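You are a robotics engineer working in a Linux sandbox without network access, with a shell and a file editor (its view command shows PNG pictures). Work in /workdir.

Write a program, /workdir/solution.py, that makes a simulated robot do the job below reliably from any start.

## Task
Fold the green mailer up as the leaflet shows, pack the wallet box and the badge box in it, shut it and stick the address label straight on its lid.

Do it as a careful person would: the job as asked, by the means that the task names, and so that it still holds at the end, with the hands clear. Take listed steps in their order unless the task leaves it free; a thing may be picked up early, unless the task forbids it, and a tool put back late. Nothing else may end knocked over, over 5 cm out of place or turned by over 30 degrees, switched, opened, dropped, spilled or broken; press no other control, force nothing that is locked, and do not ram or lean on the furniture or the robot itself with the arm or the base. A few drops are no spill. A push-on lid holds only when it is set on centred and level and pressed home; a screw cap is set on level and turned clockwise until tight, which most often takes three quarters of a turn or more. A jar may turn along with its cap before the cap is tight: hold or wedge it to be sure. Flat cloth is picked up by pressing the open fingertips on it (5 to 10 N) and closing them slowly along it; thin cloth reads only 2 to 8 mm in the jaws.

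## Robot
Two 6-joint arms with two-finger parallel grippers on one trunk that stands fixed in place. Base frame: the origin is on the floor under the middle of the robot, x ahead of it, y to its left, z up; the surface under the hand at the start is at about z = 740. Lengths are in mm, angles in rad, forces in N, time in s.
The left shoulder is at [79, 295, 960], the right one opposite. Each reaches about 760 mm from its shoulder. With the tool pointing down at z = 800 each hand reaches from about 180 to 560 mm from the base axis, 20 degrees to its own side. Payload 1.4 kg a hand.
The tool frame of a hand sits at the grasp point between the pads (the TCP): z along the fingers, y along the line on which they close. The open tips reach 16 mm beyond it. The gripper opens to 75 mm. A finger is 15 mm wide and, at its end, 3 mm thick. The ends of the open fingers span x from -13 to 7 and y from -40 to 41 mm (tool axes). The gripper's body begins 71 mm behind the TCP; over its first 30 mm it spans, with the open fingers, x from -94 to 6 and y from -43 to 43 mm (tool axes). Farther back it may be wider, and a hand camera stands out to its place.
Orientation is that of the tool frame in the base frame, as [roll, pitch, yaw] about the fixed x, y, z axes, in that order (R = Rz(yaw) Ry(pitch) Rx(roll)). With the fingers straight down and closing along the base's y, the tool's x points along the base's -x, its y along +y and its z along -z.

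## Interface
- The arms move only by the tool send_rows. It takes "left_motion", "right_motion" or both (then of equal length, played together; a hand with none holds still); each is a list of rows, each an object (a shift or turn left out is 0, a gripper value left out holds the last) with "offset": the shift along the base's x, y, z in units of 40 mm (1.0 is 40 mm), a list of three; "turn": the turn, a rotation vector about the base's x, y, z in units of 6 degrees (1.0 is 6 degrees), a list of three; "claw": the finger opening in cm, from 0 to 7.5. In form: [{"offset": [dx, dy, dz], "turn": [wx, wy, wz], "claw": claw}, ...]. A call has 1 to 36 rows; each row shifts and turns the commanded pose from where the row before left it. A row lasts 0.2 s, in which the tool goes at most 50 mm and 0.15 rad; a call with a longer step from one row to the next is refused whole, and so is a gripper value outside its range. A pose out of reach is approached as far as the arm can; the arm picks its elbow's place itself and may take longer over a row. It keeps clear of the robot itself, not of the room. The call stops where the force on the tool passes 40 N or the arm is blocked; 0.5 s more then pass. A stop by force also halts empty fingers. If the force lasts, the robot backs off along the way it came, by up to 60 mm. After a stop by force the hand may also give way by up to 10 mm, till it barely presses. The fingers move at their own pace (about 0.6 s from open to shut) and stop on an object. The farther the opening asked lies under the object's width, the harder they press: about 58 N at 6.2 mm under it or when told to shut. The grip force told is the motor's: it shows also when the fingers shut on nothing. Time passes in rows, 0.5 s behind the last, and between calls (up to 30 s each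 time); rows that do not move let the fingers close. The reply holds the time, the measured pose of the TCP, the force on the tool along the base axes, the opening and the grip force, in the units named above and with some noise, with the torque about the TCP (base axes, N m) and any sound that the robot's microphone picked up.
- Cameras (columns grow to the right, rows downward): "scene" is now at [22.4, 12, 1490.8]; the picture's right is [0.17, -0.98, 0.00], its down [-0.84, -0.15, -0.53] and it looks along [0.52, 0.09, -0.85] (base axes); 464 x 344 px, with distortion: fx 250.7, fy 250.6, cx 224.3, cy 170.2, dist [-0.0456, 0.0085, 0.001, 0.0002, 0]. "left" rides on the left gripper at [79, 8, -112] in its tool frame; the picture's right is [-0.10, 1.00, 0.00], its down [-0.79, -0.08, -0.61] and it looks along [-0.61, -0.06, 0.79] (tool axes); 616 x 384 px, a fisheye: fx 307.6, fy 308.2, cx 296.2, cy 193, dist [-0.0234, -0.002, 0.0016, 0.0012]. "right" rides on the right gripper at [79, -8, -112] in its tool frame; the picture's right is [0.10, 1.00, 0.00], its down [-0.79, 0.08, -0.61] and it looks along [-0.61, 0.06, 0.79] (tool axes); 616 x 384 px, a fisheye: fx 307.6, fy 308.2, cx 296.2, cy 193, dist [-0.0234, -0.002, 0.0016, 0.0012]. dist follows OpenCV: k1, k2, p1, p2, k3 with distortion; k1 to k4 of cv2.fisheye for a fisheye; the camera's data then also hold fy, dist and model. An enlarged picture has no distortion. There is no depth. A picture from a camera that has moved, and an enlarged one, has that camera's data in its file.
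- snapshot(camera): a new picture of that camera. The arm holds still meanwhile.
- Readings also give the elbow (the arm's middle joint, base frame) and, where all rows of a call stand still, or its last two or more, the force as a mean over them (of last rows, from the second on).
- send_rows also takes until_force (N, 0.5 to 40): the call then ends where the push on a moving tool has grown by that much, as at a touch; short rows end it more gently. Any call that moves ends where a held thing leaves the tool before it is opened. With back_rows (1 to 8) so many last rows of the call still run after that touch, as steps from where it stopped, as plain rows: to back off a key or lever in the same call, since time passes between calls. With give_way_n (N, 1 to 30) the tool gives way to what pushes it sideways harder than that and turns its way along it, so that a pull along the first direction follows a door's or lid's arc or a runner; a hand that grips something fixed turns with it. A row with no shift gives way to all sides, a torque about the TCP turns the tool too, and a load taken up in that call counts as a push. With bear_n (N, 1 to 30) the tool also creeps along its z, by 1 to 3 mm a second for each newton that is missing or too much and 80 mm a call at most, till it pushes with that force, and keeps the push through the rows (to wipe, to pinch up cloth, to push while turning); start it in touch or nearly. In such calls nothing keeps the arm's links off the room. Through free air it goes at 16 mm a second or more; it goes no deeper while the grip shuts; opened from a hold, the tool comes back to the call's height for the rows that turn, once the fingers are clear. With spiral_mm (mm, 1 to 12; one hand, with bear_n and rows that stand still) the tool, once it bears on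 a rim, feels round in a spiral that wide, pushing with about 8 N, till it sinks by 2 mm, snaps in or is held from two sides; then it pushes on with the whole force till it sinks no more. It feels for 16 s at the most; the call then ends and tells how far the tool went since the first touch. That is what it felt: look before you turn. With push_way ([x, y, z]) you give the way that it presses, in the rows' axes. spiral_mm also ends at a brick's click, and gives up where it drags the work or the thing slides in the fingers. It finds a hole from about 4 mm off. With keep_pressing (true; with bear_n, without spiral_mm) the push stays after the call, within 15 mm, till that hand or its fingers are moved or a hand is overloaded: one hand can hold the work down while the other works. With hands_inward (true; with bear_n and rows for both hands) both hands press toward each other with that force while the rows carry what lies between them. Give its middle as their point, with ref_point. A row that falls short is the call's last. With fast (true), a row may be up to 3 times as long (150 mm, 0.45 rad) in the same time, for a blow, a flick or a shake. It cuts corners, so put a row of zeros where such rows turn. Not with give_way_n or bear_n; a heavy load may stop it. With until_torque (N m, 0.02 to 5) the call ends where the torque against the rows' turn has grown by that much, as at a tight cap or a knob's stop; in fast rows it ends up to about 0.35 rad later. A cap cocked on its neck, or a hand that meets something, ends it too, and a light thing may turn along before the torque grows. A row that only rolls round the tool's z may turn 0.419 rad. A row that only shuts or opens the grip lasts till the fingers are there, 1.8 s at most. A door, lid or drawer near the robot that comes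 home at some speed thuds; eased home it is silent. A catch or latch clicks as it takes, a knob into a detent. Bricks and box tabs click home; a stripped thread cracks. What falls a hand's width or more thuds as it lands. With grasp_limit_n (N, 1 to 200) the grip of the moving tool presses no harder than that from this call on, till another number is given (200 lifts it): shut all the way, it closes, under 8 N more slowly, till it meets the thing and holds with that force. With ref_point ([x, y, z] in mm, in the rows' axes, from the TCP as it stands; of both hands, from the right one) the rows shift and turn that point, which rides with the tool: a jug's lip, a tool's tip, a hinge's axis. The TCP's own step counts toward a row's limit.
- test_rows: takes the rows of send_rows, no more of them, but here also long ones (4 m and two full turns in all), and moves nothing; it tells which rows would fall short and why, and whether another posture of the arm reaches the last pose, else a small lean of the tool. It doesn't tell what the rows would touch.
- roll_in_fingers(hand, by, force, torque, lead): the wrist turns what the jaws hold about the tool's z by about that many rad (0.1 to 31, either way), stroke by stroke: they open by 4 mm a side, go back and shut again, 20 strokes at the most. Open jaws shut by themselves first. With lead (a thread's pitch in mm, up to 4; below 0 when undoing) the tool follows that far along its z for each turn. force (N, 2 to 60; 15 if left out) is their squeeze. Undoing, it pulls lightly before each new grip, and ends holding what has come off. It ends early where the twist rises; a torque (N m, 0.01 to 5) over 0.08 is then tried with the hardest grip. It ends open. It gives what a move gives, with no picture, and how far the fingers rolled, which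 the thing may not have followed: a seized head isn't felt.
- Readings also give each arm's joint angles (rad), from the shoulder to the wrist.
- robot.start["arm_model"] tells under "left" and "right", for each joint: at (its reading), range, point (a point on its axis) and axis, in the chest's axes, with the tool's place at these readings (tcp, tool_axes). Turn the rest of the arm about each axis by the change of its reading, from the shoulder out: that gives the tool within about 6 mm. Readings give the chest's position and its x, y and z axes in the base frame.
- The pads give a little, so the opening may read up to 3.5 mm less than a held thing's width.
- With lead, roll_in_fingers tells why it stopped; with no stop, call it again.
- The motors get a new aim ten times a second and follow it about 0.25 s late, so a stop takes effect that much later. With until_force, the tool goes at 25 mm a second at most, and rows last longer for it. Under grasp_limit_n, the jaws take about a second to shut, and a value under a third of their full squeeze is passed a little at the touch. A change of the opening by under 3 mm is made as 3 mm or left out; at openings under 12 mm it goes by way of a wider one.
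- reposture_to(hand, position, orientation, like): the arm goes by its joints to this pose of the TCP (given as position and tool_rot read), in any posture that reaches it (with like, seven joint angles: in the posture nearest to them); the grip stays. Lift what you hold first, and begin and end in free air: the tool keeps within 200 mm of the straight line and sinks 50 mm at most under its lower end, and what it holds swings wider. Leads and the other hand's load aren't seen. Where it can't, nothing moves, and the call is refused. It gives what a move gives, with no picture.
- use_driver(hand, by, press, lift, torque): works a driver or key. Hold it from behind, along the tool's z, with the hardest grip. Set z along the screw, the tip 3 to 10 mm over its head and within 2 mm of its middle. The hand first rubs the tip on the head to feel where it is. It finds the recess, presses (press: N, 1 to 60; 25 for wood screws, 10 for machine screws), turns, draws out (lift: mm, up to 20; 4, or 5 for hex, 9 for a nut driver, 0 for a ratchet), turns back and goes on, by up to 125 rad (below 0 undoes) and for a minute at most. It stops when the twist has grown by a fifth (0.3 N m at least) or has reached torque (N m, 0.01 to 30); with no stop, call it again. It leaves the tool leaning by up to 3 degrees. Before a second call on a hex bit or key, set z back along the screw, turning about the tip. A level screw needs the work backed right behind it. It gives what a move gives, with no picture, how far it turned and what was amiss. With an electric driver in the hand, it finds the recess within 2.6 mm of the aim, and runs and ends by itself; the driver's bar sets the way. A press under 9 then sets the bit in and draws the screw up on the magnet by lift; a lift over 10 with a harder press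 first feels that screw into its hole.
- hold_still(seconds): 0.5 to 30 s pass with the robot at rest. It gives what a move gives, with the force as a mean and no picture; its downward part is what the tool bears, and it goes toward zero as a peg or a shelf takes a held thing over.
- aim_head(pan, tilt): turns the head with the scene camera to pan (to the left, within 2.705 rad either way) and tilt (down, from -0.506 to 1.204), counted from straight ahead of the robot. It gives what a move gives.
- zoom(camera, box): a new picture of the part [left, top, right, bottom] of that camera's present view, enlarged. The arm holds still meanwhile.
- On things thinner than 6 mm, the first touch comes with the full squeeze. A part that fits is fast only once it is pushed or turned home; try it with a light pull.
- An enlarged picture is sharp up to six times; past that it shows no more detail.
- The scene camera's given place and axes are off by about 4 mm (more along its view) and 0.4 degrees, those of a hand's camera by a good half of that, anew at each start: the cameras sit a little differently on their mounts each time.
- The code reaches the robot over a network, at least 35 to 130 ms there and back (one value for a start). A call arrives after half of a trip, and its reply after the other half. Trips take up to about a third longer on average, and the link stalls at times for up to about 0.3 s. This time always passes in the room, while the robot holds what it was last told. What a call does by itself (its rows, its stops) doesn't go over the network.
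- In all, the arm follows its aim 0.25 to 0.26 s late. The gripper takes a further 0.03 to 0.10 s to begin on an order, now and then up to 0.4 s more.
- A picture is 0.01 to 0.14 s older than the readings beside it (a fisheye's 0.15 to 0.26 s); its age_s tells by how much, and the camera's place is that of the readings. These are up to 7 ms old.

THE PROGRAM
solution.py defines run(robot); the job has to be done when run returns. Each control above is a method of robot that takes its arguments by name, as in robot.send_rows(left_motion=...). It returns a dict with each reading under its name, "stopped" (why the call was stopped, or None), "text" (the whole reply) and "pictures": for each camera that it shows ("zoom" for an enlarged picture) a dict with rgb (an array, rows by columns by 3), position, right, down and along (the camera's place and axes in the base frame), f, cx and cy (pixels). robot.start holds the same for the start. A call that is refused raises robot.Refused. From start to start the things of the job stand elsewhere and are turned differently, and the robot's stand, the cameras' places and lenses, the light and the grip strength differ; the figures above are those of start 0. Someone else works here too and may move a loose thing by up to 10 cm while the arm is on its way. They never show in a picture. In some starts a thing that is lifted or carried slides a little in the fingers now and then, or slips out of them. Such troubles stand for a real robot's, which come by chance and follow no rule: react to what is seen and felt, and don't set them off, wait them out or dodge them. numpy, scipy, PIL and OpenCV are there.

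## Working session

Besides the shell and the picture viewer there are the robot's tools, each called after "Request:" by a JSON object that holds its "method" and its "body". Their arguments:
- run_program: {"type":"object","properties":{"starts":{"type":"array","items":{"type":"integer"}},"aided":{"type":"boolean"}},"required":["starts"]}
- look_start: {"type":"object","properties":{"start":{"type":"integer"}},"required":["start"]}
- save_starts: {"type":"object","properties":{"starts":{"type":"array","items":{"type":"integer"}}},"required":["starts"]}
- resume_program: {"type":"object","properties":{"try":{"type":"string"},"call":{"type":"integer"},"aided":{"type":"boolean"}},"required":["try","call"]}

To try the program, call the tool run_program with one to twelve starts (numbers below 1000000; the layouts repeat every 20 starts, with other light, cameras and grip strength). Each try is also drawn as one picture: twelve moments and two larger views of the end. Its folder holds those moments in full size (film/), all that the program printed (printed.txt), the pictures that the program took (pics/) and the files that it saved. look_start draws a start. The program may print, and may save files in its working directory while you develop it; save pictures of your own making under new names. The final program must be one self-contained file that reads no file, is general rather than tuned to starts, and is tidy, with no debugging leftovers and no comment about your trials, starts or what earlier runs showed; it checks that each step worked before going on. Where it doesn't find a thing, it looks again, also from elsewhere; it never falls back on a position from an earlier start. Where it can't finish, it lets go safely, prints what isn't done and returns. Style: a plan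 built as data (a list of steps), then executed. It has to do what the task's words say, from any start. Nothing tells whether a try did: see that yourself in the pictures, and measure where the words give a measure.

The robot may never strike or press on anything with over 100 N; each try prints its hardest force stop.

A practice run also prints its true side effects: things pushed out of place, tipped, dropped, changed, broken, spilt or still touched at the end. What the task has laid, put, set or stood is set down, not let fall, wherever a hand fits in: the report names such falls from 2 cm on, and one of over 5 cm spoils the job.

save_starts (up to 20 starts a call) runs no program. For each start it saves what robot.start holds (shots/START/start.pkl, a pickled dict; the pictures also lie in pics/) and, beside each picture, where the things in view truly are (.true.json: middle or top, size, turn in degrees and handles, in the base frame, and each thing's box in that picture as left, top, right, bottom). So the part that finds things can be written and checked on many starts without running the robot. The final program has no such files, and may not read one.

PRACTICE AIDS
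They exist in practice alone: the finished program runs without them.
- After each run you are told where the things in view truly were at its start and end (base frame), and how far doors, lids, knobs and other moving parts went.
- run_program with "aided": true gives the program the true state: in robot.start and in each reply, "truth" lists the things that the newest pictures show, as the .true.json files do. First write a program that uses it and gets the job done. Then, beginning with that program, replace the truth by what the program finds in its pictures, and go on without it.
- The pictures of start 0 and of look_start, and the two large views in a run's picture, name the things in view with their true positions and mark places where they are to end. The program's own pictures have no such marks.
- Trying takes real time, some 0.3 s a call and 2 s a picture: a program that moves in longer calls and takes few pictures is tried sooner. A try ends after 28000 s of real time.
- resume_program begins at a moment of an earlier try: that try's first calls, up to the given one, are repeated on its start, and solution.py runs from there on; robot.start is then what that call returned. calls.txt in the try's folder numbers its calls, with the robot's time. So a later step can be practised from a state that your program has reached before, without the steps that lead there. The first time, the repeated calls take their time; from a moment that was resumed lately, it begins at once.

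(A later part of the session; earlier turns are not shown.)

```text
truly, parts that move: green mailer left front ear turns from 90 (shut) to 0 (open) degrees: -0 at the start, -14.7 to 129.9 on the way, 89.4 at the end; green mailer right outer wall turns from 90 (shut) to 0 (open) degrees: -0 at the start, -1.1 to 0.9 on the way, 0.8 at the end; green mailer right wall top turns from 90 (shut) to 0 (open) degrees: -0 at the start, -0.5 to 0.4 on the way, 0.1 at the end; green mailer left wall top turns from 90 (shut) to 0 (open) degrees: -0 at the start, -0.5 to 95.1 on the way, 94.9 at the end; green mailer right back ear turns from 90 (shut) to 0 (open) degrees: 0 at the start, -5.7 to 131.7 on the way, 72.6 at the end; green mailer left outer wall turns from 90 (shut) to 0 (open) degrees: -0 at the start, -1.4 to 91.9 on the way, 89.5 at the end; green mailer left inner wall turns from 90 (shut) to 0 (open) degrees: -0 at the start, -0.2 to 112.7 on the way, 84.4 at the end; green mailer right front ear turns from 90 (shut) to 0 (open) degrees: -0 at the start, -30 to 130.5 on the way, 77.1 at the end
STOPPED STOP

start 837: the program ran to its end; ended at 1556 s after 415 calls; force stops 0; side effects: none; picture: runs/121_start837/film.png
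truly, at the start (base frame, mm): green mailer middle [338.0, -30.0, 742.0], turned -52.0 degrees; wallet box middle [487.0, 214.0, 751.0], turned -63.0 degrees; green mailer inside top [341.0, -28.0, 743.0], turned -52.0 degrees; badge box middle [380.0, 363.0, 748.0], turned 32.0 degrees; address label middle [489.0, -280.0, 815.0], turned -124.0 degrees; green mailer front wall middle [274.0, -80.0, 741.0], turned to 0.0 degrees (shut 90.0, open 0.0); green mailer left front ear middle [212.0, 2.0, 741.0], turned to 0.0 degrees (shut 90.0, open 0.0); green mailer right front ear middle [337.0, -160.0, 742.0], turned to -0.0 degrees (shut 90.0, open 0.0); green mailer left outer wall middle [269.0, 59.0, 741.0], turned to 0.0 degrees (shut 90.0, open 0.0); green mailer right outer wall middle [407.0, -120.0, 742.0], turned to -0.0 degrees (shut 90.0, open 0.0); green mailer left wall top middle [249.0, 85.0, 742.0], turned to -0.0 degrees (shut 90.0, open 0.0); green mailer right wall top middle [427.0, -146.0, 742.0], turned to -0.0 degrees (shut 90.0, open 0.0); green mailer back wall middle [402.0, 19.0, 742.0], turned to 0.0 degrees (shut 90.0, open 0.0); green mailer left inner wall middle [229.0, 111.0, 742.0], turned to -0.0 degrees (shut 90.0, open 0.0); green mailer left back ear middle [339.0, 99.0, 742.0], turned to 0.0 degrees (shut 90.0, open 0.0); green mailer right inner wall middle [446.0, -171.0, 742.0], turned to -0.0 degrees (shut 90.0, open 0.0)
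truly, at the end (base frame, mm): green mailer middle [393.0, 35.0, 741.0], turned -88.0 degrees; wallet box middle [486.0, 438.0, 749.0], turned -62.0 degrees; green mailer inside top [397.0, 36.0, 743.0], turned -88.0 degrees; badge box middle [381.0, 398.0, 748.0], turned 31.0 degrees; address label middle [489.0, -280.0, 815.0], turned -124.0 degrees; label feeder middle [523.0, -303.0, 777.0], turned -124.0 degrees; green mailer left lid wing middle [441.0, 131.0, 851.0], turned to -4.1 degrees (shut 90.0, open 0.0); green mailer left wall top middle [390.0, 116.0, 800.0], turned to 94.4 degrees (shut 90.0, open 0.0); green mailer right inner wall middle [400.0, -142.0, 743.0], turned to 0.2 degrees (shut 90.0, open 0.0); hanger bar middle [425.0, -746.0, 746.0], turned 180.0 degrees; green mailer left outer wall middle [390.0, 119.0, 771.0], turned to 89.6 degrees (shut 90.0, open 0.0); green mailer left inner wall middle [390.0, 112.0, 771.0], turned to 84.9 degrees (shut 90.0, open 0.0); green mailer left back ear middle [418.0, 117.0, 769.0], turned to 89.5 degrees (shut 90.0, open 0.0); green mailer right wall top middle [398.0, -110.0, 742.0], turned to 0.5 degrees (shut 90.0, open 0.0)
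truly, parts that move: green mailer front wall turns from 90 (shut) to 0 (open) degrees: 0 at the start, 0 to 141.3 on the way, 88.6 at the end; green mailer left front ear turns from 90 (shut) to 0 (open) degrees: 0 at the start, -25.8 to 131.3 on the way, 89.4 at the end; green mailer right front ear turns from 90 (shut) to 0 (open) degrees: -0 at the start, -20.4 to 126 on the way, 70.3 at the end; green mailer left outer wall turns from 90 (shut) to 0 (open) degrees: 0 at the start, -0.5 to 93.2 on the way, 89.6 at the end; green mailer right outer wall turns from 90 (shut) to 0 (open) degrees: -0 at the start, -5.3 to 2.9 on the way, 0.8 at the end; green mailer left wall top turns from 90 (shut) to 0 (open) degrees: -0 at the start, -1.5 to 97.8 on the way, 94.4 at the end; green mailer right wall top turns from 90 (shut) to 0 (open) degrees: -0 at the start, -0.4 to 1.4 on the way, 0.5 at the end; green mailer back wall turns from 90 (shut) to 0 (open) degrees: 0 at the start, 0 to 92.8 on the way, 91.2 at the end
STOPPED STOP

start 821: the program ran to its end; ended at 2105 s after 563 calls; force stops 2, the hardest at 40 N; side effects: none; picture: runs/121_start821/film.png
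truly, at the start (base frame, mm): green mailer middle [314.0, 115.0, 741.0], turned -77.0 degrees; wallet box middle [412.0, 325.0, 749.0], turned 123.0 degrees; green mailer inside top [318.0, 116.0, 743.0], turned -77.0 degrees; badge box middle [558.0, 371.0, 748.0], turned -84.0 degrees; address label middle [452.0, -255.0, 815.0], turned -61.0 degrees; green mailer right front ear middle [261.0, -3.0, 741.0], turned to -0.0 degrees (shut 90.0, open 0.0); green mailer right outer wall middle [340.0, 5.0, 741.0], turned to -0.0 degrees (shut 90.0, open 0.0); green mailer right wall top middle [348.0, -27.0, 741.0], turned to -0.0 degrees (shut 90.0, open 0.0); green mailer right inner wall middle [356.0, -58.0, 741.0], turned to -0.0 degrees (shut 90.0, open 0.0); green mailer front wall middle [236.0, 97.0, 741.0], turned to 0.0 degrees (shut 90.0, open 0.0); green mailer left inner wall middle [273.0, 288.0, 741.0], turned to -0.0 degrees (shut 90.0, open 0.0); green mailer left wall top middle [280.0, 257.0, 741.0], turned to -0.0 degrees (shut 90.0, open 0.0); green mailer left outer wall middle [288.0, 225.0, 741.0], turned to -0.0 degrees (shut 90.0, open 0.0); green mailer right back ear middle [415.0, 34.0, 741.0], turned to 0.0 degrees (shut 90.0, open 0.0); green mailer left back ear middle [368.0, 233.0, 741.0], turned to 0.0 degrees (shut 90.0, open 0.0); green mailer left front ear middle [213.0, 196.0, 741.0], turned to -0.0 degrees (shut 90.0, open 0.0)
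truly, at the end (base frame, mm): green mailer middle [379.0, 76.0, 743.0], turned -80.0 degrees; wallet box middle [409.0, 389.0, 749.0], turned 127.0 degrees; green mailer inside top [383.0, 76.0, 744.0], turned -80.0 degrees; badge box middle [521.0, 462.0, 748.0], turned -84.0 degrees; address label middle [452.0, -255.0, 815.0], turned -61.0 degrees; green mailer left wall top middle [357.0, 200.0, 787.0], turned to 23.6 degrees (shut 90.0, open 0.0); green mailer left inner wall middle [361.0, 180.0, 809.0], turned to 69.4 degrees (shut 90.0, open 0.0); green mailer left lid wing middle [440.0, 183.0, 847.0], turned to -3.2 degrees (shut 90.0, open 0.0); green mailer left outer wall middle [361.0, 178.0, 763.0], turned to 45.9 degrees (shut 90.0, open 0.0); hanger bar middle [375.0, -696.0, 746.0], turned 180.0 degrees; green mailer left front ear middle [315.0, 150.0, 777.0], turned to 78.3 degrees (shut 90.0, open 0.0); green mailer left back ear middle [400.0, 167.0, 774.0], turned to 74.6 degrees (shut 90.0, open 0.0); label feeder middle [487.0, -235.0, 777.0], turned -61.0 degrees; green mailer tuck flap middle [473.0, 95.0, 922.0], turned to 0.1 degrees (shut 90.0, open 0.0); green mailer lid middle [455.0, 91.0, 849.0], turned to -0.5 degrees (shut 90.0, open 0.0); green mailer front wall middle [312.0, 64.0, 766.0], turned to 53.6 degrees (shut 90.0, open 0.0)
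truly, parts that move: green mailer right front ear turns from 90 (shut) to 0 (open) degrees: -0 at the start, -21.2 to 127.3 on the way, 60.8 at the end; green mailer right outer wall turns from 90 (shut) to 0 (open) degrees: -0 at the start, -5 to 1.1 on the way, -2.6 at the end; green mailer right wall top turns from 90 (shut) to 0 (open) degrees: -0 at the start, -2.7 to 1.5 on the way, 0.8 at the end; green mailer right inner wall turns from 90 (shut) to 0 (open) degrees: -0 at the start, -2.3 to 1.4 on the way, 0.8 at the end; green mailer front wall turns from 90 (shut) to 0 (open) degrees: 0 at the start, 0 to 139.5 on the way, 53.6 at the end; green mailer left inner wall turns from 90 (shut) to 0 (open) degrees: -0 at the start, -0.9 to 120.1 on the way, 69.4 at the end; green mailer left wall top turns from 90 (shut) to 0 (open) degrees: -0 at the start, -0.5 to 81.6 on the way, 23.6 at the end; green mailer left outer wall turns from 90 (shut) to 0 (open) degrees: -0 at the start, -3.7 to 94.3 on the way, 45.9 at the end
Trying to slide the wallet box aside: the wallet box isn't where it was.
Trying to close the left side: a move was stopped in row 10 (left hand): the force on the tool passed its limit at 40 N (the readings are from after t
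Trying to close the left side: a move was stopped in row 8 (right hand): the force on the tool passed its limit at 40 N (the readings are from after t
STOPPED 4 tries to tip the front wall upright have failed

start 822: the program ran to its end; ended at 1509 s after 423 calls; force stops 0; side effects: none; picture: runs/121_start822/film.png
truly, at the start (base frame, mm): green mailer middle [255.0, -146.0, 741.0], turned -81.0 degrees; wallet box middle [357.0, 123.0, 749.0], turned 59.0 degrees; green mailer inside top [259.0, -146.0, 743.0], turned -81.0 degrees; badge box middle [496.0, 209.0, 748.0], turned -73.0 degrees; address label middle [243.0, -499.0, 815.0], turned -51.0 degrees; green mailer right back ear middle [350.0, -234.0, 741.0], turned to 0.0 degrees (shut 90.0, open 0.0); green mailer left wall top middle [231.0, -2.0, 741.0], turned to -0.0 degrees (shut 90.0, open 0.0); green mailer left inner wall middle [226.0, 29.0, 741.0], turned to -0.0 degrees (shut 90.0, open 0.0); green mailer right outer wall middle [273.0, -258.0, 741.0], turned to -0.0 degrees (shut 90.0, open 0.0); green mailer left back ear middle [317.0, -32.0, 741.0], turned to 0.0 degrees (shut 90.0, open 0.0); green mailer left outer wall middle [236.0, -35.0, 741.0], turned to -0.0 degrees (shut 90.0, open 0.0); green mailer right wall top middle [278.0, -290.0, 741.0], turned to -0.0 degrees (shut 90.0, open 0.0); green mailer right inner wall middle [283.0, -322.0, 741.0], turned to -0.0 degrees (shut 90.0, open 0.0); green mailer back wall middle [335.0, -133.0, 741.0], turned to -0.0 degrees (shut 90.0, open 0.0); green mailer right lid wing middle [428.0, -212.0, 741.0], turned to 0.0 degrees (shut 90.0, open 0.0); green mailer left lid wing middle [398.0, -28.0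, 741.0], turned to 0.0 degrees (shut 90.0, open 0.0)
truly, at the end (base frame, mm): green mailer middle [407.0, -6.0, 742.0], turned -94.0 degrees; wallet box middle [373.0, 388.0, 749.0], turned 59.0 degrees; green mailer inside top [411.0, -6.0, 743.0], turned -94.0 degrees; badge box middle [502.0, 386.0, 748.0], turned -73.0 degrees; address label middle [243.0, -499.0, 815.0], turned -51.0 degrees; label feeder middle [274.0, -473.0, 777.0], turned -51.0 degrees; green mailer right inner wall middle [393.0, -183.0, 743.0], turned to 0.4 degrees (shut 90.0, open 0.0); green mailer right wall top middle [396.0, -151.0, 742.0], turned to 0.1 degrees (shut 90.0, open 0.0); green mailer right lid wing middle [450.0, -103.0, 851.0], turned to -0.6 degrees (shut 90.0, open 0.0); green mailer left lid wing middle [465.0, 84.0, 851.0], turned to -3.3 degrees (shut 90.0, open 0.0); green mailer right outer wall middle [398.0, -118.0, 742.0], turned to 0.9 degrees (shut 90.0, open 0.0); green mailer left wall top middle [413.0, 74.0, 800.0], turned to 95.0 degrees (shut 90.0, open 0.0); green mailer right front ear middle [369.0, -90.0, 770.0], turned to 71.9 degrees (shut 90.0, open 0.0); green mailer left outer wall middle [413.0, 78.0, 771.0], turned to 89.5 degrees (shut 90.0, open 0.0)
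truly, parts that move: green mailer right back ear turns from 90 (shut) to 0 (open) degrees: 0 at the start, -6.4 to 135.9 on the way, 72.2 at the end; green mailer left wall top turns from 90 (shut) to 0 (open) degrees: -0 at the start, -0.3 to 97.9 on the way, 95 at the end; green mailer left inner wall turns from 90 (shut) to 0 (open) degrees: -0 at the start, -0.3 to 96.8 on the way, 84.2 at the end; green mailer right outer wall turns from 90 (shut) to 0 (open) degrees: -0 at the start, -1.1 to 3.3 on the way, 0.9 at the end; green mailer left back ear turns from 90 (shut) to 0 (open) degrees: 0 at the start, -6.4 to 134.6 on the way, 89.5 at the end; green mailer left outer wall turns from 90 (shut) to 0 (open) degrees: -0 at the start, -1.1 to 89.6 on the way, 89.5 at the end; green mailer right wall top turns from 90 (shut) to 0 (open) degrees: -0 at the start, -0.4 to 0.9 on the way, 0.1 at the end; green mailer right inner wall turns from 90 (shut) to 0 (open) degrees: -0 at the start, -0 to 1.2 on the way, 0.4 at the end
STOPPED STOP

start 826: the program ran to its end; ended at 1164 s after 328 calls; force stops 0; side effects: none; picture: runs/121_start826/film.png
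truly, at the start (base frame, mm): green mailer middle [367.0, -3.0, 741.0], turned -54.0 degrees; wallet box middle [578.0, 182.0, 751.0], turned -16.0 degrees; green mailer inside top [370.0, -1.0, 743.0], turned -54.0 degrees; badge box middle [296.0, 269.0, 748.0], turned -9.0 degrees; address label middle [499.0, -291.0, 815.0], turned -106.0 degrees; green mailer front wall middle [302.0, -50.0, 741.0], turned to 0.0 degrees (shut 90.0, open 0.0); green mailer right front ear middle [363.0, -133.0, 741.0], turned to -0.0 degrees (shut 90.0, open 0.0); green mailer left front ear middle [243.0, 33.0, 741.0], turned to -0.0 degrees (shut 90.0, open 0.0); green mailer left inner wall middle [263.0, 141.0, 742.0], turned to -0.0 degrees (shut 90.0, open 0.0); green mailer left wall top middle [282.0, 115.0, 742.0], turned to -0.0 degrees (shut 90.0, open 0.0); green mailer left outer wall middle [301.0, 88.0, 741.0], turned to 0.0 degrees (shut 90.0, open 0.0); green mailer left back ear middle [371.0, 127.0, 741.0], turned to 0.0 degrees (shut 90.0, open 0.0); green mailer right outer wall middle [434.0, -94.0, 741.0], turned to -0.0 degrees (shut 90.0, open 0.0); green mailer right wall top middle [453.0, -121.0, 742.0], turned to -0.0 degrees (shut 90.0, open 0.0); green mailer left lid wing middle [442.0, 167.0, 742.0], turned to 0.0 degrees (shut 90.0, open 0.0); green mailer back wall middle [433.0, 45.0, 742.0], turned to 0.0 degrees (shut 90.0, open 0.0)
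truly, at the end (base frame, mm): green mailer middle [418.0, 13.0, 742.0], turned -90.0 degrees; wallet box middle [504.0, 392.0, 749.0], turned -15.0 degrees; green mailer inside top [422.0, 13.0, 743.0], turned -90.0 degrees; badge box middle [324.0, 395.0, 748.0], turned -9.0 degrees; address label middle [499.0, -291.0, 815.0], turned -106.0 degrees; label feeder middle [538.0, -302.0, 777.0], turned -106.0 degrees; green mailer right inner wall middle [416.0, -165.0, 743.0], turned to 0.2 degrees (shut 90.0, open 0.0); green mailer right wall top middle [417.0, -133.0, 742.0], turned to 0.1 degrees (shut 90.0, open 0.0); green mailer left lid wing middle [475.0, 106.0, 851.0], turned to -1.8 degrees (shut 90.0, open 0.0); green mailer left wall top middle [418.0, 93.0, 800.0], turned to 95.0 degrees (shut 90.0, open 0.0); green mailer left front ear middle [389.0, 93.0, 770.0], turned to 89.4 degrees (shut 90.0, open 0.0); green mailer left outer wall middle [418.0, 97.0, 771.0], turned to 89.5 degrees (shut 90.0, open 0.0); green mailer right lid wing middle [474.0, -81.0, 851.0], turned to -1.4 degrees (shut 90.0, open 0.0); green mailer left inner wall middle [418.0, 90.0, 771.0], turned to 84.3 degrees (shut 90.0, open 0.0); green mailer right front ear middle [386.0, -75.0, 770.0], turned to 68.9 degrees (shut 90.0, open 0.0); hanger bar middle [425.0, -796.0, 746.0], turned 180.0 degrees
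truly, parts that move: green mailer front wall turns from 90 (shut) to 0 (open) degrees: 0 at the start, 0 to 142.2 on the way, 89.5 at the end; green mailer right front ear turns from 90 (shut) to 0 (open) degrees: -0 at the start, -23.6 to 126.9 on the way, 68.9 at the end; green mailer left front ear turns from 90 (shut) to 0 (open) degrees: -0 at the start, -30.2 to 127.7 on the way, 89.4 at the end; green mailer left inner wall turns from 90 (shut) to 0 (open) degrees: -0 at the start, -0.9 to 99.5 on the way, 84.3 at the end; green mailer left wall top turns from 90 (shut) to 0 (open) degrees: -0 at the start, -0.3 to 99 on the way, 95 at the end; green mailer left outer wall turns from 90 (shut) to 0 (open) degrees: 0 at the start, -1.3 to 90.4 on the way, 89.5 at the end; green mailer left back ear turns from 90 (shut) to 0 (open) degrees: 0 at the start, -6.7 to 132 on the way, 89.4 at the end; green mailer right outer wall turns from 90 (shut) to 0 (open) degrees: -0 at the start, -0.6 to 0.9 on the way, 0.9 at the end
STOPPED STOP

start 828: the program ran to its end; ended at 1137 s after 318 calls; force stops 0; side effects: none; picture: runs/121_start828/film.png
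truly, at the start (base frame, mm): green mailer middle [450.0, 162.0, 741.0], turned -56.0 degrees; wallet box middle [477.0, 414.0, 749.0], turned 73.0 degrees; green mailer inside top [453.0, 164.0, 743.0], turned -56.0 degrees; badge box middle [601.0, 297.0, 751.0], turned 120.0 degrees; address label middle [551.0, -137.0, 815.0], turned -67.0 degrees; green mailer left inner wall middle [350.0, 310.0, 741.0], turned to 0.0 degrees (shut 90.0, open 0.0); green mailer left wall top middle [368.0, 283.0, 741.0], turned to 0.0 degrees (shut 90.0, open 0.0); green mailer left outer wall middle [387.0, 256.0, 741.0], turned to 0.0 degrees (shut 90.0, open 0.0); green mailer left front ear middle [326.0, 203.0, 741.0], turned to -0.0 degrees (shut 90.0, open 0.0); green mailer left back ear middle [458.0, 292.0, 741.0], turned to 0.0 degrees (shut 90.0, open 0.0); green mailer front wall middle [383.0, 117.0, 742.0], turned to -0.0 degrees (shut 90.0, open 0.0); green mailer right front ear middle [441.0, 33.0, 742.0], turned to -0.0 degrees (shut 90.0, open 0.0); green mailer left lid wing middle [531.0, 330.0, 741.0], turned to 0.0 degrees (shut 90.0, open 0.0); green mailer back wall middle [517.0, 208.0, 741.0], turned to -0.0 degrees (shut 90.0, open 0.0); green mailer right outer wall middle [513.0, 69.0, 741.0], turned to -0.0 degrees (shut 90.0, open 0.0); green mailer right wall top middle [531.0, 41.0, 741.0], turned to -0.0 degrees (shut 90.0, open 0.0)
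truly, at the end (base frame, mm): green mailer middle [402.0, 2.0, 742.0], turned -94.0 degrees; wallet box middle [449.0, 442.0, 749.0], turned 31.0 degrees; green mailer inside top [406.0, 2.0, 743.0], turned -94.0 degrees; badge box middle [323.0, 396.0, 748.0], turned 161.0 degrees; address label middle [551.0, -137.0, 815.0], turned -67.0 degrees; hanger bar middle [475.0, -646.0, 746.0], turned 180.0 degrees; green mailer right inner wall middle [390.0, -175.0, 743.0], turned to 0.3 degrees (shut 90.0, open 0.0); green mailer right wall top middle [392.0, -143.0, 742.0], turned to 0.1 degrees (shut 90.0, open 0.0); green mailer right lid wing middle [445.0, -94.0, 851.0], turned to 0.2 degrees (shut 90.0, open 0.0); green mailer left lid wing middle [457.0, 92.0, 851.0], turned to 0.0 degrees (shut 90.0, open 0.0); green mailer right outer wall middle [394.0, -110.0, 742.0], turned to 0.9 degrees (shut 90.0, open 0.0); green mailer right front ear middle [365.0, -84.0, 770.0], turned to 68.4 degrees (shut 90.0, open 0.0); green mailer left wall top middle [407.0, 82.0, 800.0], turned to 94.9 degrees (shut 90.0, open 0.0); green mailer left outer wall middle [407.0, 86.0, 771.0], turned to 89.6 degrees (shut 90.0, open 0.0)
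truly, parts that move: green mailer left inner wall turns from 90 (shut) to 0 (open) degrees: 0 at the start, 0 to 109.9 on the way, 84.3 at the end; green mailer left wall top turns from 90 (shut) to 0 (open) degrees: 0 at the start, -0.5 to 98.1 on the way, 94.9 at the end; green mailer left outer wall turns from 90 (shut) to 0 (open) degrees: 0 at the start, -2.4 to 93.4 on the way, 89.6 at the end; green mailer left front ear turns from 90 (shut) to 0 (open) degrees: -0 at the start, -5.5 to 124.7 on the way, 89.4 at the end; green mailer left back ear turns from 90 (shut) to 0 (open) degrees: 0 at the start, 0 to 128.7 on the way, 89.5 at the end; green mailer front wall turns from 90 (shut) to 0 (open) degrees: -0 at the start, -0 to 138.7 on the way, 88.5 at the end; green mailer right front ear turns from 90 (shut) to 0 (open) degrees: -0 at the start, -21.1 to 131.2 on the way, 68.4 at the end; green mailer left lid wing turns from 90 (shut) to 0 (open) degrees: 0 at the start, -26.5 to 52 on the way, 0 at the end
STOPPED STOP

start 830: the program ran to its end; ended at 1324 s after 338 calls; force stops 0; side effects: none; picture: runs/121_start830/film.png
truly, at the start (base frame, mm): green mailer middle [395.0, 98.0, 741.0], turned -80.0 degrees; wallet box middle [462.0, 361.0, 749.0], turned -114.0 degrees; green mailer inside top [399.0, 99.0, 743.0], turned -80.0 degrees; badge box middle [577.0, 192.0, 751.0], turned 124.0 degrees; address label middle [536.0, -342.0, 815.0], turned -79.0 degrees; green mailer right front ear middle [334.0, -16.0, 742.0], turned to -0.0 degrees (shut 90.0, open 0.0); green mailer right wall top middle [420.0, -45.0, 742.0], turned to -0.0 degrees (shut 90.0, open 0.0); green mailer right inner wall middle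 [425.0, -77.0, 742.0], turned to -0.0 degrees (shut 90.0, open 0.0); green mailer right outer wall middle [414.0, -13.0, 742.0], turned to -0.0 degrees (shut 90.0, open 0.0); green mailer front wall middle [315.0, 85.0, 742.0], turned to -0.0 degrees (shut 90.0, open 0.0); green mailer right back ear middle [491.0, 11.0, 741.0], turned to 0.0 degrees (shut 90.0, open 0.0); green mailer back wall middle [475.0, 112.0, 741.0], turned to -0.0 degrees (shut 90.0, open 0.0); green mailer left front ear middle [299.0, 186.0, 741.0], turned to -0.0 degrees (shut 90.0, open 0.0); green mailer right lid wing middle [569.0, 34.0, 741.0], turned to 0.0 degrees (shut 90.0, open 0.0); green mailer left outer wall middle [375.0, 210.0, 741.0], turned to 0.0 degrees (shut 90.0, open 0.0); green mailer left inner wall middle [364.0, 274.0, 741.0], turned to -0.0 degrees (shut 90.0, open 0.0)
truly, at the end (base frame, mm): green mailer middle [427.0, -22.0, 741.0], turned -94.0 degrees; wallet box middle [464.0, 391.0, 749.0], turned -114.0 degrees; green mailer inside top [431.0, -23.0, 743.0], turned -94.0 degrees; badge box middle [320.0, 393.0, 748.0], turned 146.0 degrees; address label middle [536.0, -342.0, 815.0], turned -79.0 degrees; green mailer right inner wall middle [414.0, -199.0, 742.0], turned to 0.5 degrees (shut 90.0, open 0.0); label feeder middle [575.0, -335.0, 777.0], turned -79.0 degrees; green mailer right wall top middle [416.0, -168.0, 742.0], turned to 0.0 degrees (shut 90.0, open 0.0); green mailer right front ear middle [387.0, -104.0, 773.0], turned to 78.1 degrees (shut 90.0, open 0.0); green mailer right outer wall middle [419.0, -135.0, 742.0], turned to 0.0 degrees (shut 90.0, open 0.0); hanger bar middle [475.0, -745.0, 746.0], turned -180.0 degrees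; green mailer left wall top middle [438.0, 111.0, 767.0], turned to 134.7 degrees (shut 90.0, open 0.0); green mailer right lid wing middle [526.0, -124.0, 836.0], turned to -0.8 degrees (shut 90.0, open 0.0); green mailer right back ear middle [467.0, -110.0, 777.0], turned to 78.1 degrees (shut 90.0, open 0.0)
truly, parts that move: green mailer right front ear turns from 90 (shut) to 0 (open) degrees: -0 at the start, -16.3 to 132.4 on the way, 78.1 at the end; green mailer right wall top turns from 90 (shut) to 0 (open) degrees: -0 at the start, -0.5 to 0.7 on the way, 0 at the end; green mailer right inner wall turns from 90 (shut) to 0 (open) degrees: -0 at the start, -0 to 1 on the way, 0.5 at the end; green mailer right outer wall turns from 90 (shut) to 0 (open) degrees: -0 at the start, -0.8 to 0.7 on the way, 0 at the end; green mailer front wall turns from 90 (shut) to 0 (open) degrees: -0 at the start, -0 to 134 on the way, 80.4 at the end; green mailer right back ear turns from 90 (shut) to 0 (open) degrees: 0 at the start, -4.6 to 132.5 on the way, 78.1 at the end; green mailer back wall turns from 90 (shut) to 0 (open) degrees: -0 at the start, -0 to 92.7 on the way, 60.5 at the end; green mailer left front ear turns from 90 (shut) to 0 (open) degrees: -0 at the start, -26 to 136.3 on the way, 117.4 at the end
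STOPPED the green mailer isn't to be seen

start 831: the program ran to its end; ended at 1193 s after 358 calls; force stops 0; side effects: none; picture: runs/121_start831/film.png
truly, at the start (base frame, mm): green mailer middle [314.0, 54.0, 741.0], turned -83.0 degrees; wallet box middle [419.0, 272.0, 749.0], turned 104.0 degrees; green mailer inside top [318.0, 55.0, 743.0], turned -83.0 degrees; badge box middle [516.0, 305.0, 748.0], turned -37.0 degrees; address label middle [551.0, -385.0, 815.0], turned -122.0 degrees; green mailer left back ear middle [381.0, 166.0, 741.0], turned to 0.0 degrees (shut 90.0, open 0.0); green mailer left inner wall middle [292.0, 231.0, 741.0], turned to -0.0 degrees (shut 90.0, open 0.0); green mailer left wall top middle [296.0, 199.0, 741.0], turned to -0.0 degrees (shut 90.0, open 0.0); green mailer left outer wall middle [300.0, 166.0, 741.0], turned to -0.0 degrees (shut 90.0, open 0.0); green mailer left lid wing middle [462.0, 167.0, 741.0], turned to 0.0 degrees (shut 90.0, open 0.0); green mailer left front ear middle [223.0, 146.0, 741.0], turned to -0.0 degrees (shut 90.0, open 0.0); green mailer back wall middle [395.0, 64.0, 741.0], turned to -0.0 degrees (shut 90.0, open 0.0); green mailer right front ear middle [248.0, -57.0, 741.0], turned to -0.0 degrees (shut 90.0, open 0.0); green mailer lid middle [474.0, 74.0, 741.0], turned to -0.0 degrees (shut 90.0, open 0.0); green mailer right outer wall middle [328.0, -58.0, 741.0], turned to -0.0 degrees (shut 90.0, open 0.0); green mailer right wall top middle [332.0, -91.0, 741.0], turned to -0.0 degrees (shut 90.0, open 0.0)
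truly, at the end (base frame, mm): green mailer middle [415.0, 11.0, 742.0], turned -93.0 degrees; wallet box middle [359.0, 390.0, 749.0], turned 104.0 degrees; green mailer inside top [419.0, 11.0, 743.0], turned -93.0 degrees; badge box middle [494.0, 390.0, 748.0], turned -37.0 degrees; label feeder middle [585.0, -406.0, 777.0], turned -122.0 degrees; green mailer right inner wall middle [406.0, -166.0, 743.0], turned to 0.4 degrees (shut 90.0, open 0.0); green mailer right wall top middle [407.0, -135.0, 742.0], turned to 0.1 degrees (shut 90.0, open 0.0); green mailer left lid wing middle [470.0, 102.0, 851.0], turned to -1.2 degrees (shut 90.0, open 0.0); green mailer left wall top middle [420.0, 91.0, 800.0], turned to 95.0 degrees (shut 90.0, open 0.0); green mailer right lid wing middle [460.0, -85.0, 851.0], turned to 0.4 degrees (shut 90.0, open 0.0); green mailer left outer wall middle [420.0, 95.0, 771.0], turned to 89.6 degrees (shut 90.0, open 0.0); green mailer right outer wall middle [409.0, -102.0, 742.0], turned to 0.8 degrees (shut 90.0, open 0.0); green mailer left inner wall middle [419.0, 87.0, 771.0], turned to 84.3 degrees (shut 90.0, open 0.0); green mailer right front ear middle [381.0, -73.0, 769.0], turned to 74.2 degrees (shut 90.0, open 0.0)
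truly, parts that move: green mailer left back ear turns from 90 (shut) to 0 (open) degrees: 0 at the start, -0.6 to 133.7 on the way, 89.5 at the end; green mailer left inner wall turns from 90 (shut) to 0 (open) degrees: -0 at the start, -0.9 to 110 on the way, 84.3 at the end; green mailer left wall top turns from 90 (shut) to 0 (open) degrees: -0 at the start, -2.9 to 98 on the way, 95 at the end; green mailer left outer wall turns from 90 (shut) to 0 (open) degrees: -0 at the start, -0.5 to 90.2 on the way, 89.6 at the end; green mailer left lid wing turns from 90 (shut) to 0 (open) degrees: 0 at the start, -17 to 52.7 on the way, -1.2 at the end; green mailer left front ear turns from 90 (shut) to 0 (open) degrees: -0 at the start, -15 to 131.9 on the way, 89.4 at the end; green mailer back wall turns from 90 (shut) to 0 (open) degrees: -0 at the start, -0 to 92.8 on the way, 91.1 at the end; green mailer right front ear turns from 90 (shut) to 0 (open) degrees: -0 at the start, -29.1 to 125.8 on the way, 74.2 at the end
STOPPED STOP

start 833: the program ran to its end; ended at 1384 s after 396 calls; force stops 0; side effects: none; picture: runs/121_start833/film.png
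truly, at the start (base frame, mm): green mailer middle [303.0, -37.0, 741.0], turned -111.0 degrees; wallet box middle [372.0, 220.0, 749.0], turned -3.0 degrees; green mailer inside top [306.0, -38.0, 743.0], turned -111.0 degrees; badge box middle [234.0, 401.0, 748.0], turned -9.0 degrees; address label middle [316.0, -344.0, 815.0], turned -80.0 degrees; green mailer right outer wall middle [262.0, -142.0, 741.0], turned to -0.0 degrees (shut 90.0, open 0.0); green mailer right back ear middle [340.0, -161.0, 741.0], turned to 0.0 degrees (shut 90.0, open 0.0); green mailer right wall top middle [250.0, -173.0, 741.0], turned to -0.0 degrees (shut 90.0, open 0.0); green mailer left inner wall middle [367.0, 129.0, 741.0], turned to -0.0 degrees (shut 90.0, open 0.0); green mailer back wall middle [378.0, -66.0, 741.0], turned to -0.0 degrees (shut 90.0, open 0.0); green mailer right inner wall middle [238.0, -203.0, 741.0], turned to -0.0 degrees (shut 90.0, open 0.0); green mailer left wall top middle [355.0, 99.0, 741.0], turned to -0.0 degrees (shut 90.0, open 0.0); green mailer right front ear middle [191.0, -104.0, 741.0], turned to -0.0 degrees (shut 90.0, open 0.0); green mailer left outer wall middle [343.0, 68.0, 741.0], turned to -0.0 degrees (shut 90.0, open 0.0); green mailer right lid wing middle [419.0, -182.0, 741.0], turned to 0.0 degrees (shut 90.0, open 0.0); green mailer left front ear middle [265.0, 87.0, 741.0], turned to -0.0 degrees (shut 90.0, open 0.0)
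truly, at the end (base frame, mm): green mailer middle [406.0, 10.0, 742.0], turned -92.0 degrees; wallet box middle [462.0, 392.0, 749.0], turned -2.0 degrees; green mailer inside top [410.0, 10.0, 743.0], turned -92.0 degrees; badge box middle [312.0, 406.0, 748.0], turned -10.0 degrees; address label middle [316.0, -344.0, 815.0], turned -80.0 degrees; label feeder middle [355.0, -337.0, 777.0], turned -80.0 degrees; hanger bar middle [325.0, -746.0, 746.0], turned 180.0 degrees; green mailer right inner wall middle [400.0, -168.0, 743.0], turned to 0.4 degrees (shut 90.0, open 0.0); green mailer right wall top middle [401.0, -136.0, 742.0], turned to 0.1 degrees (shut 90.0, open 0.0); green mailer left lid wing middle [460.0, 102.0, 851.0], turned to 2.8 degrees (shut 90.0, open 0.0); green mailer left wall top middle [408.0, 90.0, 800.0], turned to 94.9 degrees (shut 90.0, open 0.0); green mailer right lid wing middle [456.0, -85.0, 851.0], turned to -0.5 degrees (shut 90.0, open 0.0); green mailer left outer wall middle [408.0, 93.0, 771.0], turned to 89.6 degrees (shut 90.0, open 0.0)
truly, parts that move: green mailer right outer wall turns from 90 (shut) to 0 (open) degrees: -0 at the start, -1.1 to 1.5 on the way, 0.7 at the end; green mailer right back ear turns from 90 (shut) to 0 (open) degrees: 0 at the start, -0.2 to 130 on the way, 76.8 at the end; green mailer right wall top turns from 90 (shut) to 0 (open) degrees: -0 at the start, -0.6 to 0.7 on the way, 0.1 at the end; green mailer left inner wall turns from 90 (shut) to 0 (open) degrees: -0 at the start, -0.1 to 109.9 on the way, 84.4 at the end; green mailer back wall turns from 90 (shut) to 0 (open) degrees: -0 at the start, -0 to 92.7 on the way, 89.5 at the end; green mailer right inner wall turns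 from 90 (shut) to 0 (open) degrees: -0 at the start, -0 to 1 on the way, 0.4 at the end; green mailer left wall top turns from 90 (shut) to 0 (open) degrees: -0 at the start, -0.6 to 98.1 on the way, 94.9 at the end; green mailer right front ear turns from 90 (shut) to 0 (open) degrees: -0 at the start, -8.2 to 129.1 on the way, 75.7 at the end
Trying to slide the wallet box aside: the wallet box isn't where it was.
STOPPED STOP

start 838: the program ran to its end; ended at 1301 s after 381 calls; force stops 0; side effects: none; picture: runs/121_start838/film.png
truly, at the start (base frame, mm): green mailer middle [297.0, 59.0, 741.0], turned -92.0 degrees; wallet box middle [376.0, 331.0, 749.0], turned 87.0 degrees; green mailer inside top [301.0, 59.0, 743.0], turned -92.0 degrees; badge box middle [503.0, 321.0, 748.0], turned 59.0 degrees; address label middle [407.0, -346.0, 815.0], turned -126.0 degrees; green mailer left inner wall middle [302.0, 237.0, 741.0], turned to -0.0 degrees (shut 90.0, open 0.0); green mailer left wall top middle [301.0, 205.0, 741.0], turned to -0.0 degrees (shut 90.0, open 0.0); green mailer right outer wall middle [293.0, -54.0, 741.0], turned to -0.0 degrees (shut 90.0, open 0.0); green mailer right wall top middle [292.0, -86.0, 741.0], turned to -0.0 degrees (shut 90.0, open 0.0); green mailer left outer wall middle [300.0, 172.0, 741.0], turned to -0.0 degrees (shut 90.0, open 0.0); green mailer right front ear middle [214.0, -41.0, 741.0], turned to -0.0 degrees (shut 90.0, open 0.0); green mailer left back ear middle [379.0, 159.0, 741.0], turned to 0.0 degrees (shut 90.0, open 0.0); green mailer right inner wall middle [291.0, -118.0, 741.0], turned to -0.0 degrees (shut 90.0, open 0.0); green mailer right back ear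 middle [373.0, -46.0, 741.0], turned to 0.0 degrees (shut 90.0, open 0.0); green mailer front wall middle [216.0, 62.0, 741.0], turned to 0.0 degrees (shut 90.0, open 0.0); green mailer left front ear middle [220.0, 164.0, 741.0], turned to -0.0 degrees (shut 90.0, open 0.0)
truly, at the end (base frame, mm): green mailer middle [413.0, 4.0, 742.0], turned -91.0 degrees; wallet box middle [376.0, 388.0, 749.0], turned 87.0 degrees; green mailer inside top [417.0, 4.0, 743.0], turned -91.0 degrees; badge box middle [500.0, 383.0, 748.0], turned 57.0 degrees; address label middle [407.0, -346.0, 815.0], turned -126.0 degrees; label feeder middle [440.0, -370.0, 777.0], turned -126.0 degrees; hanger bar middle [375.0, -745.0, 746.0], turned -180.0 degrees; green mailer right inner wall middle [411.0, -174.0, 743.0], turned to 0.3 degrees (shut 90.0, open 0.0); green mailer right wall top middle [411.0, -142.0, 742.0], turned to 0.1 degrees (shut 90.0, open 0.0); green mailer left lid wing middle [468.0, 97.0, 851.0], turned to 1.9 degrees (shut 90.0, open 0.0); green mailer left wall top middle [414.0, 84.0, 800.0], turned to 95.0 degrees (shut 90.0, open 0.0); green mailer right lid wing middle [467.0, -90.0, 851.0], turned to 0.1 degrees (shut 90.0, open 0.0); green mailer left outer wall middle [414.0, 88.0, 771.0], turned to 89.5 degrees (shut 90.0, open 0.0); green mailer right outer wall middle [412.0, -109.0, 742.0], turned to 0.9 degrees (shut 90.0, open 0.0); green mailer right front ear middle [383.0, -81.0, 769.0], turned to 75.4 degrees (shut 90.0, open 0.0); green mailer left inner wall middle [414.0, 81.0, 771.0], turned to 84.3 degrees (shut 90.0, open 0.0)
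truly, parts that move: green mailer left inner wall turns from 90 (shut) to 0 (open) degrees: -0 at the start, -0.7 to 100.6 on the way, 84.3 at the end; green mailer left wall top turns from 90 (shut) to 0 (open) degrees: -0 at the start, -0.6 to 98.5 on the way, 95 at the end; green mailer right outer wall turns from 90 (shut) to 0 (open) degrees: -0 at the start, -2.7 to 1.6 on the way, 0.9 at the end; green mailer right wall top turns from 90 (shut) to 0 (open) degrees: -0 at the start, -0.4 to 1.3 on the way, 0.1 at the end; green mailer left outer wall turns from 90 (shut) to 0 (open) degrees: -0 at the start, -2 to 94.3 on the way, 89.5 at the end; green mailer right front ear turns from 90 (shut) to 0 (open) degrees: -0 at the start, -10.5 to 128.1 on the way, 75.4 at the end; green mailer left back ear turns from 90 (shut) to 0 (open) degrees: 0 at the start, 0 to 129 on the way, 89.4 at the end; green mailer right inner wall turns from 90 (shut) to 0 (open) degrees: -0 at the start, -0 to 2 on the way, 0.3 at the end
Trying to slide the badge box aside: the badge box isn't where it was.
STOPPED STOP
```

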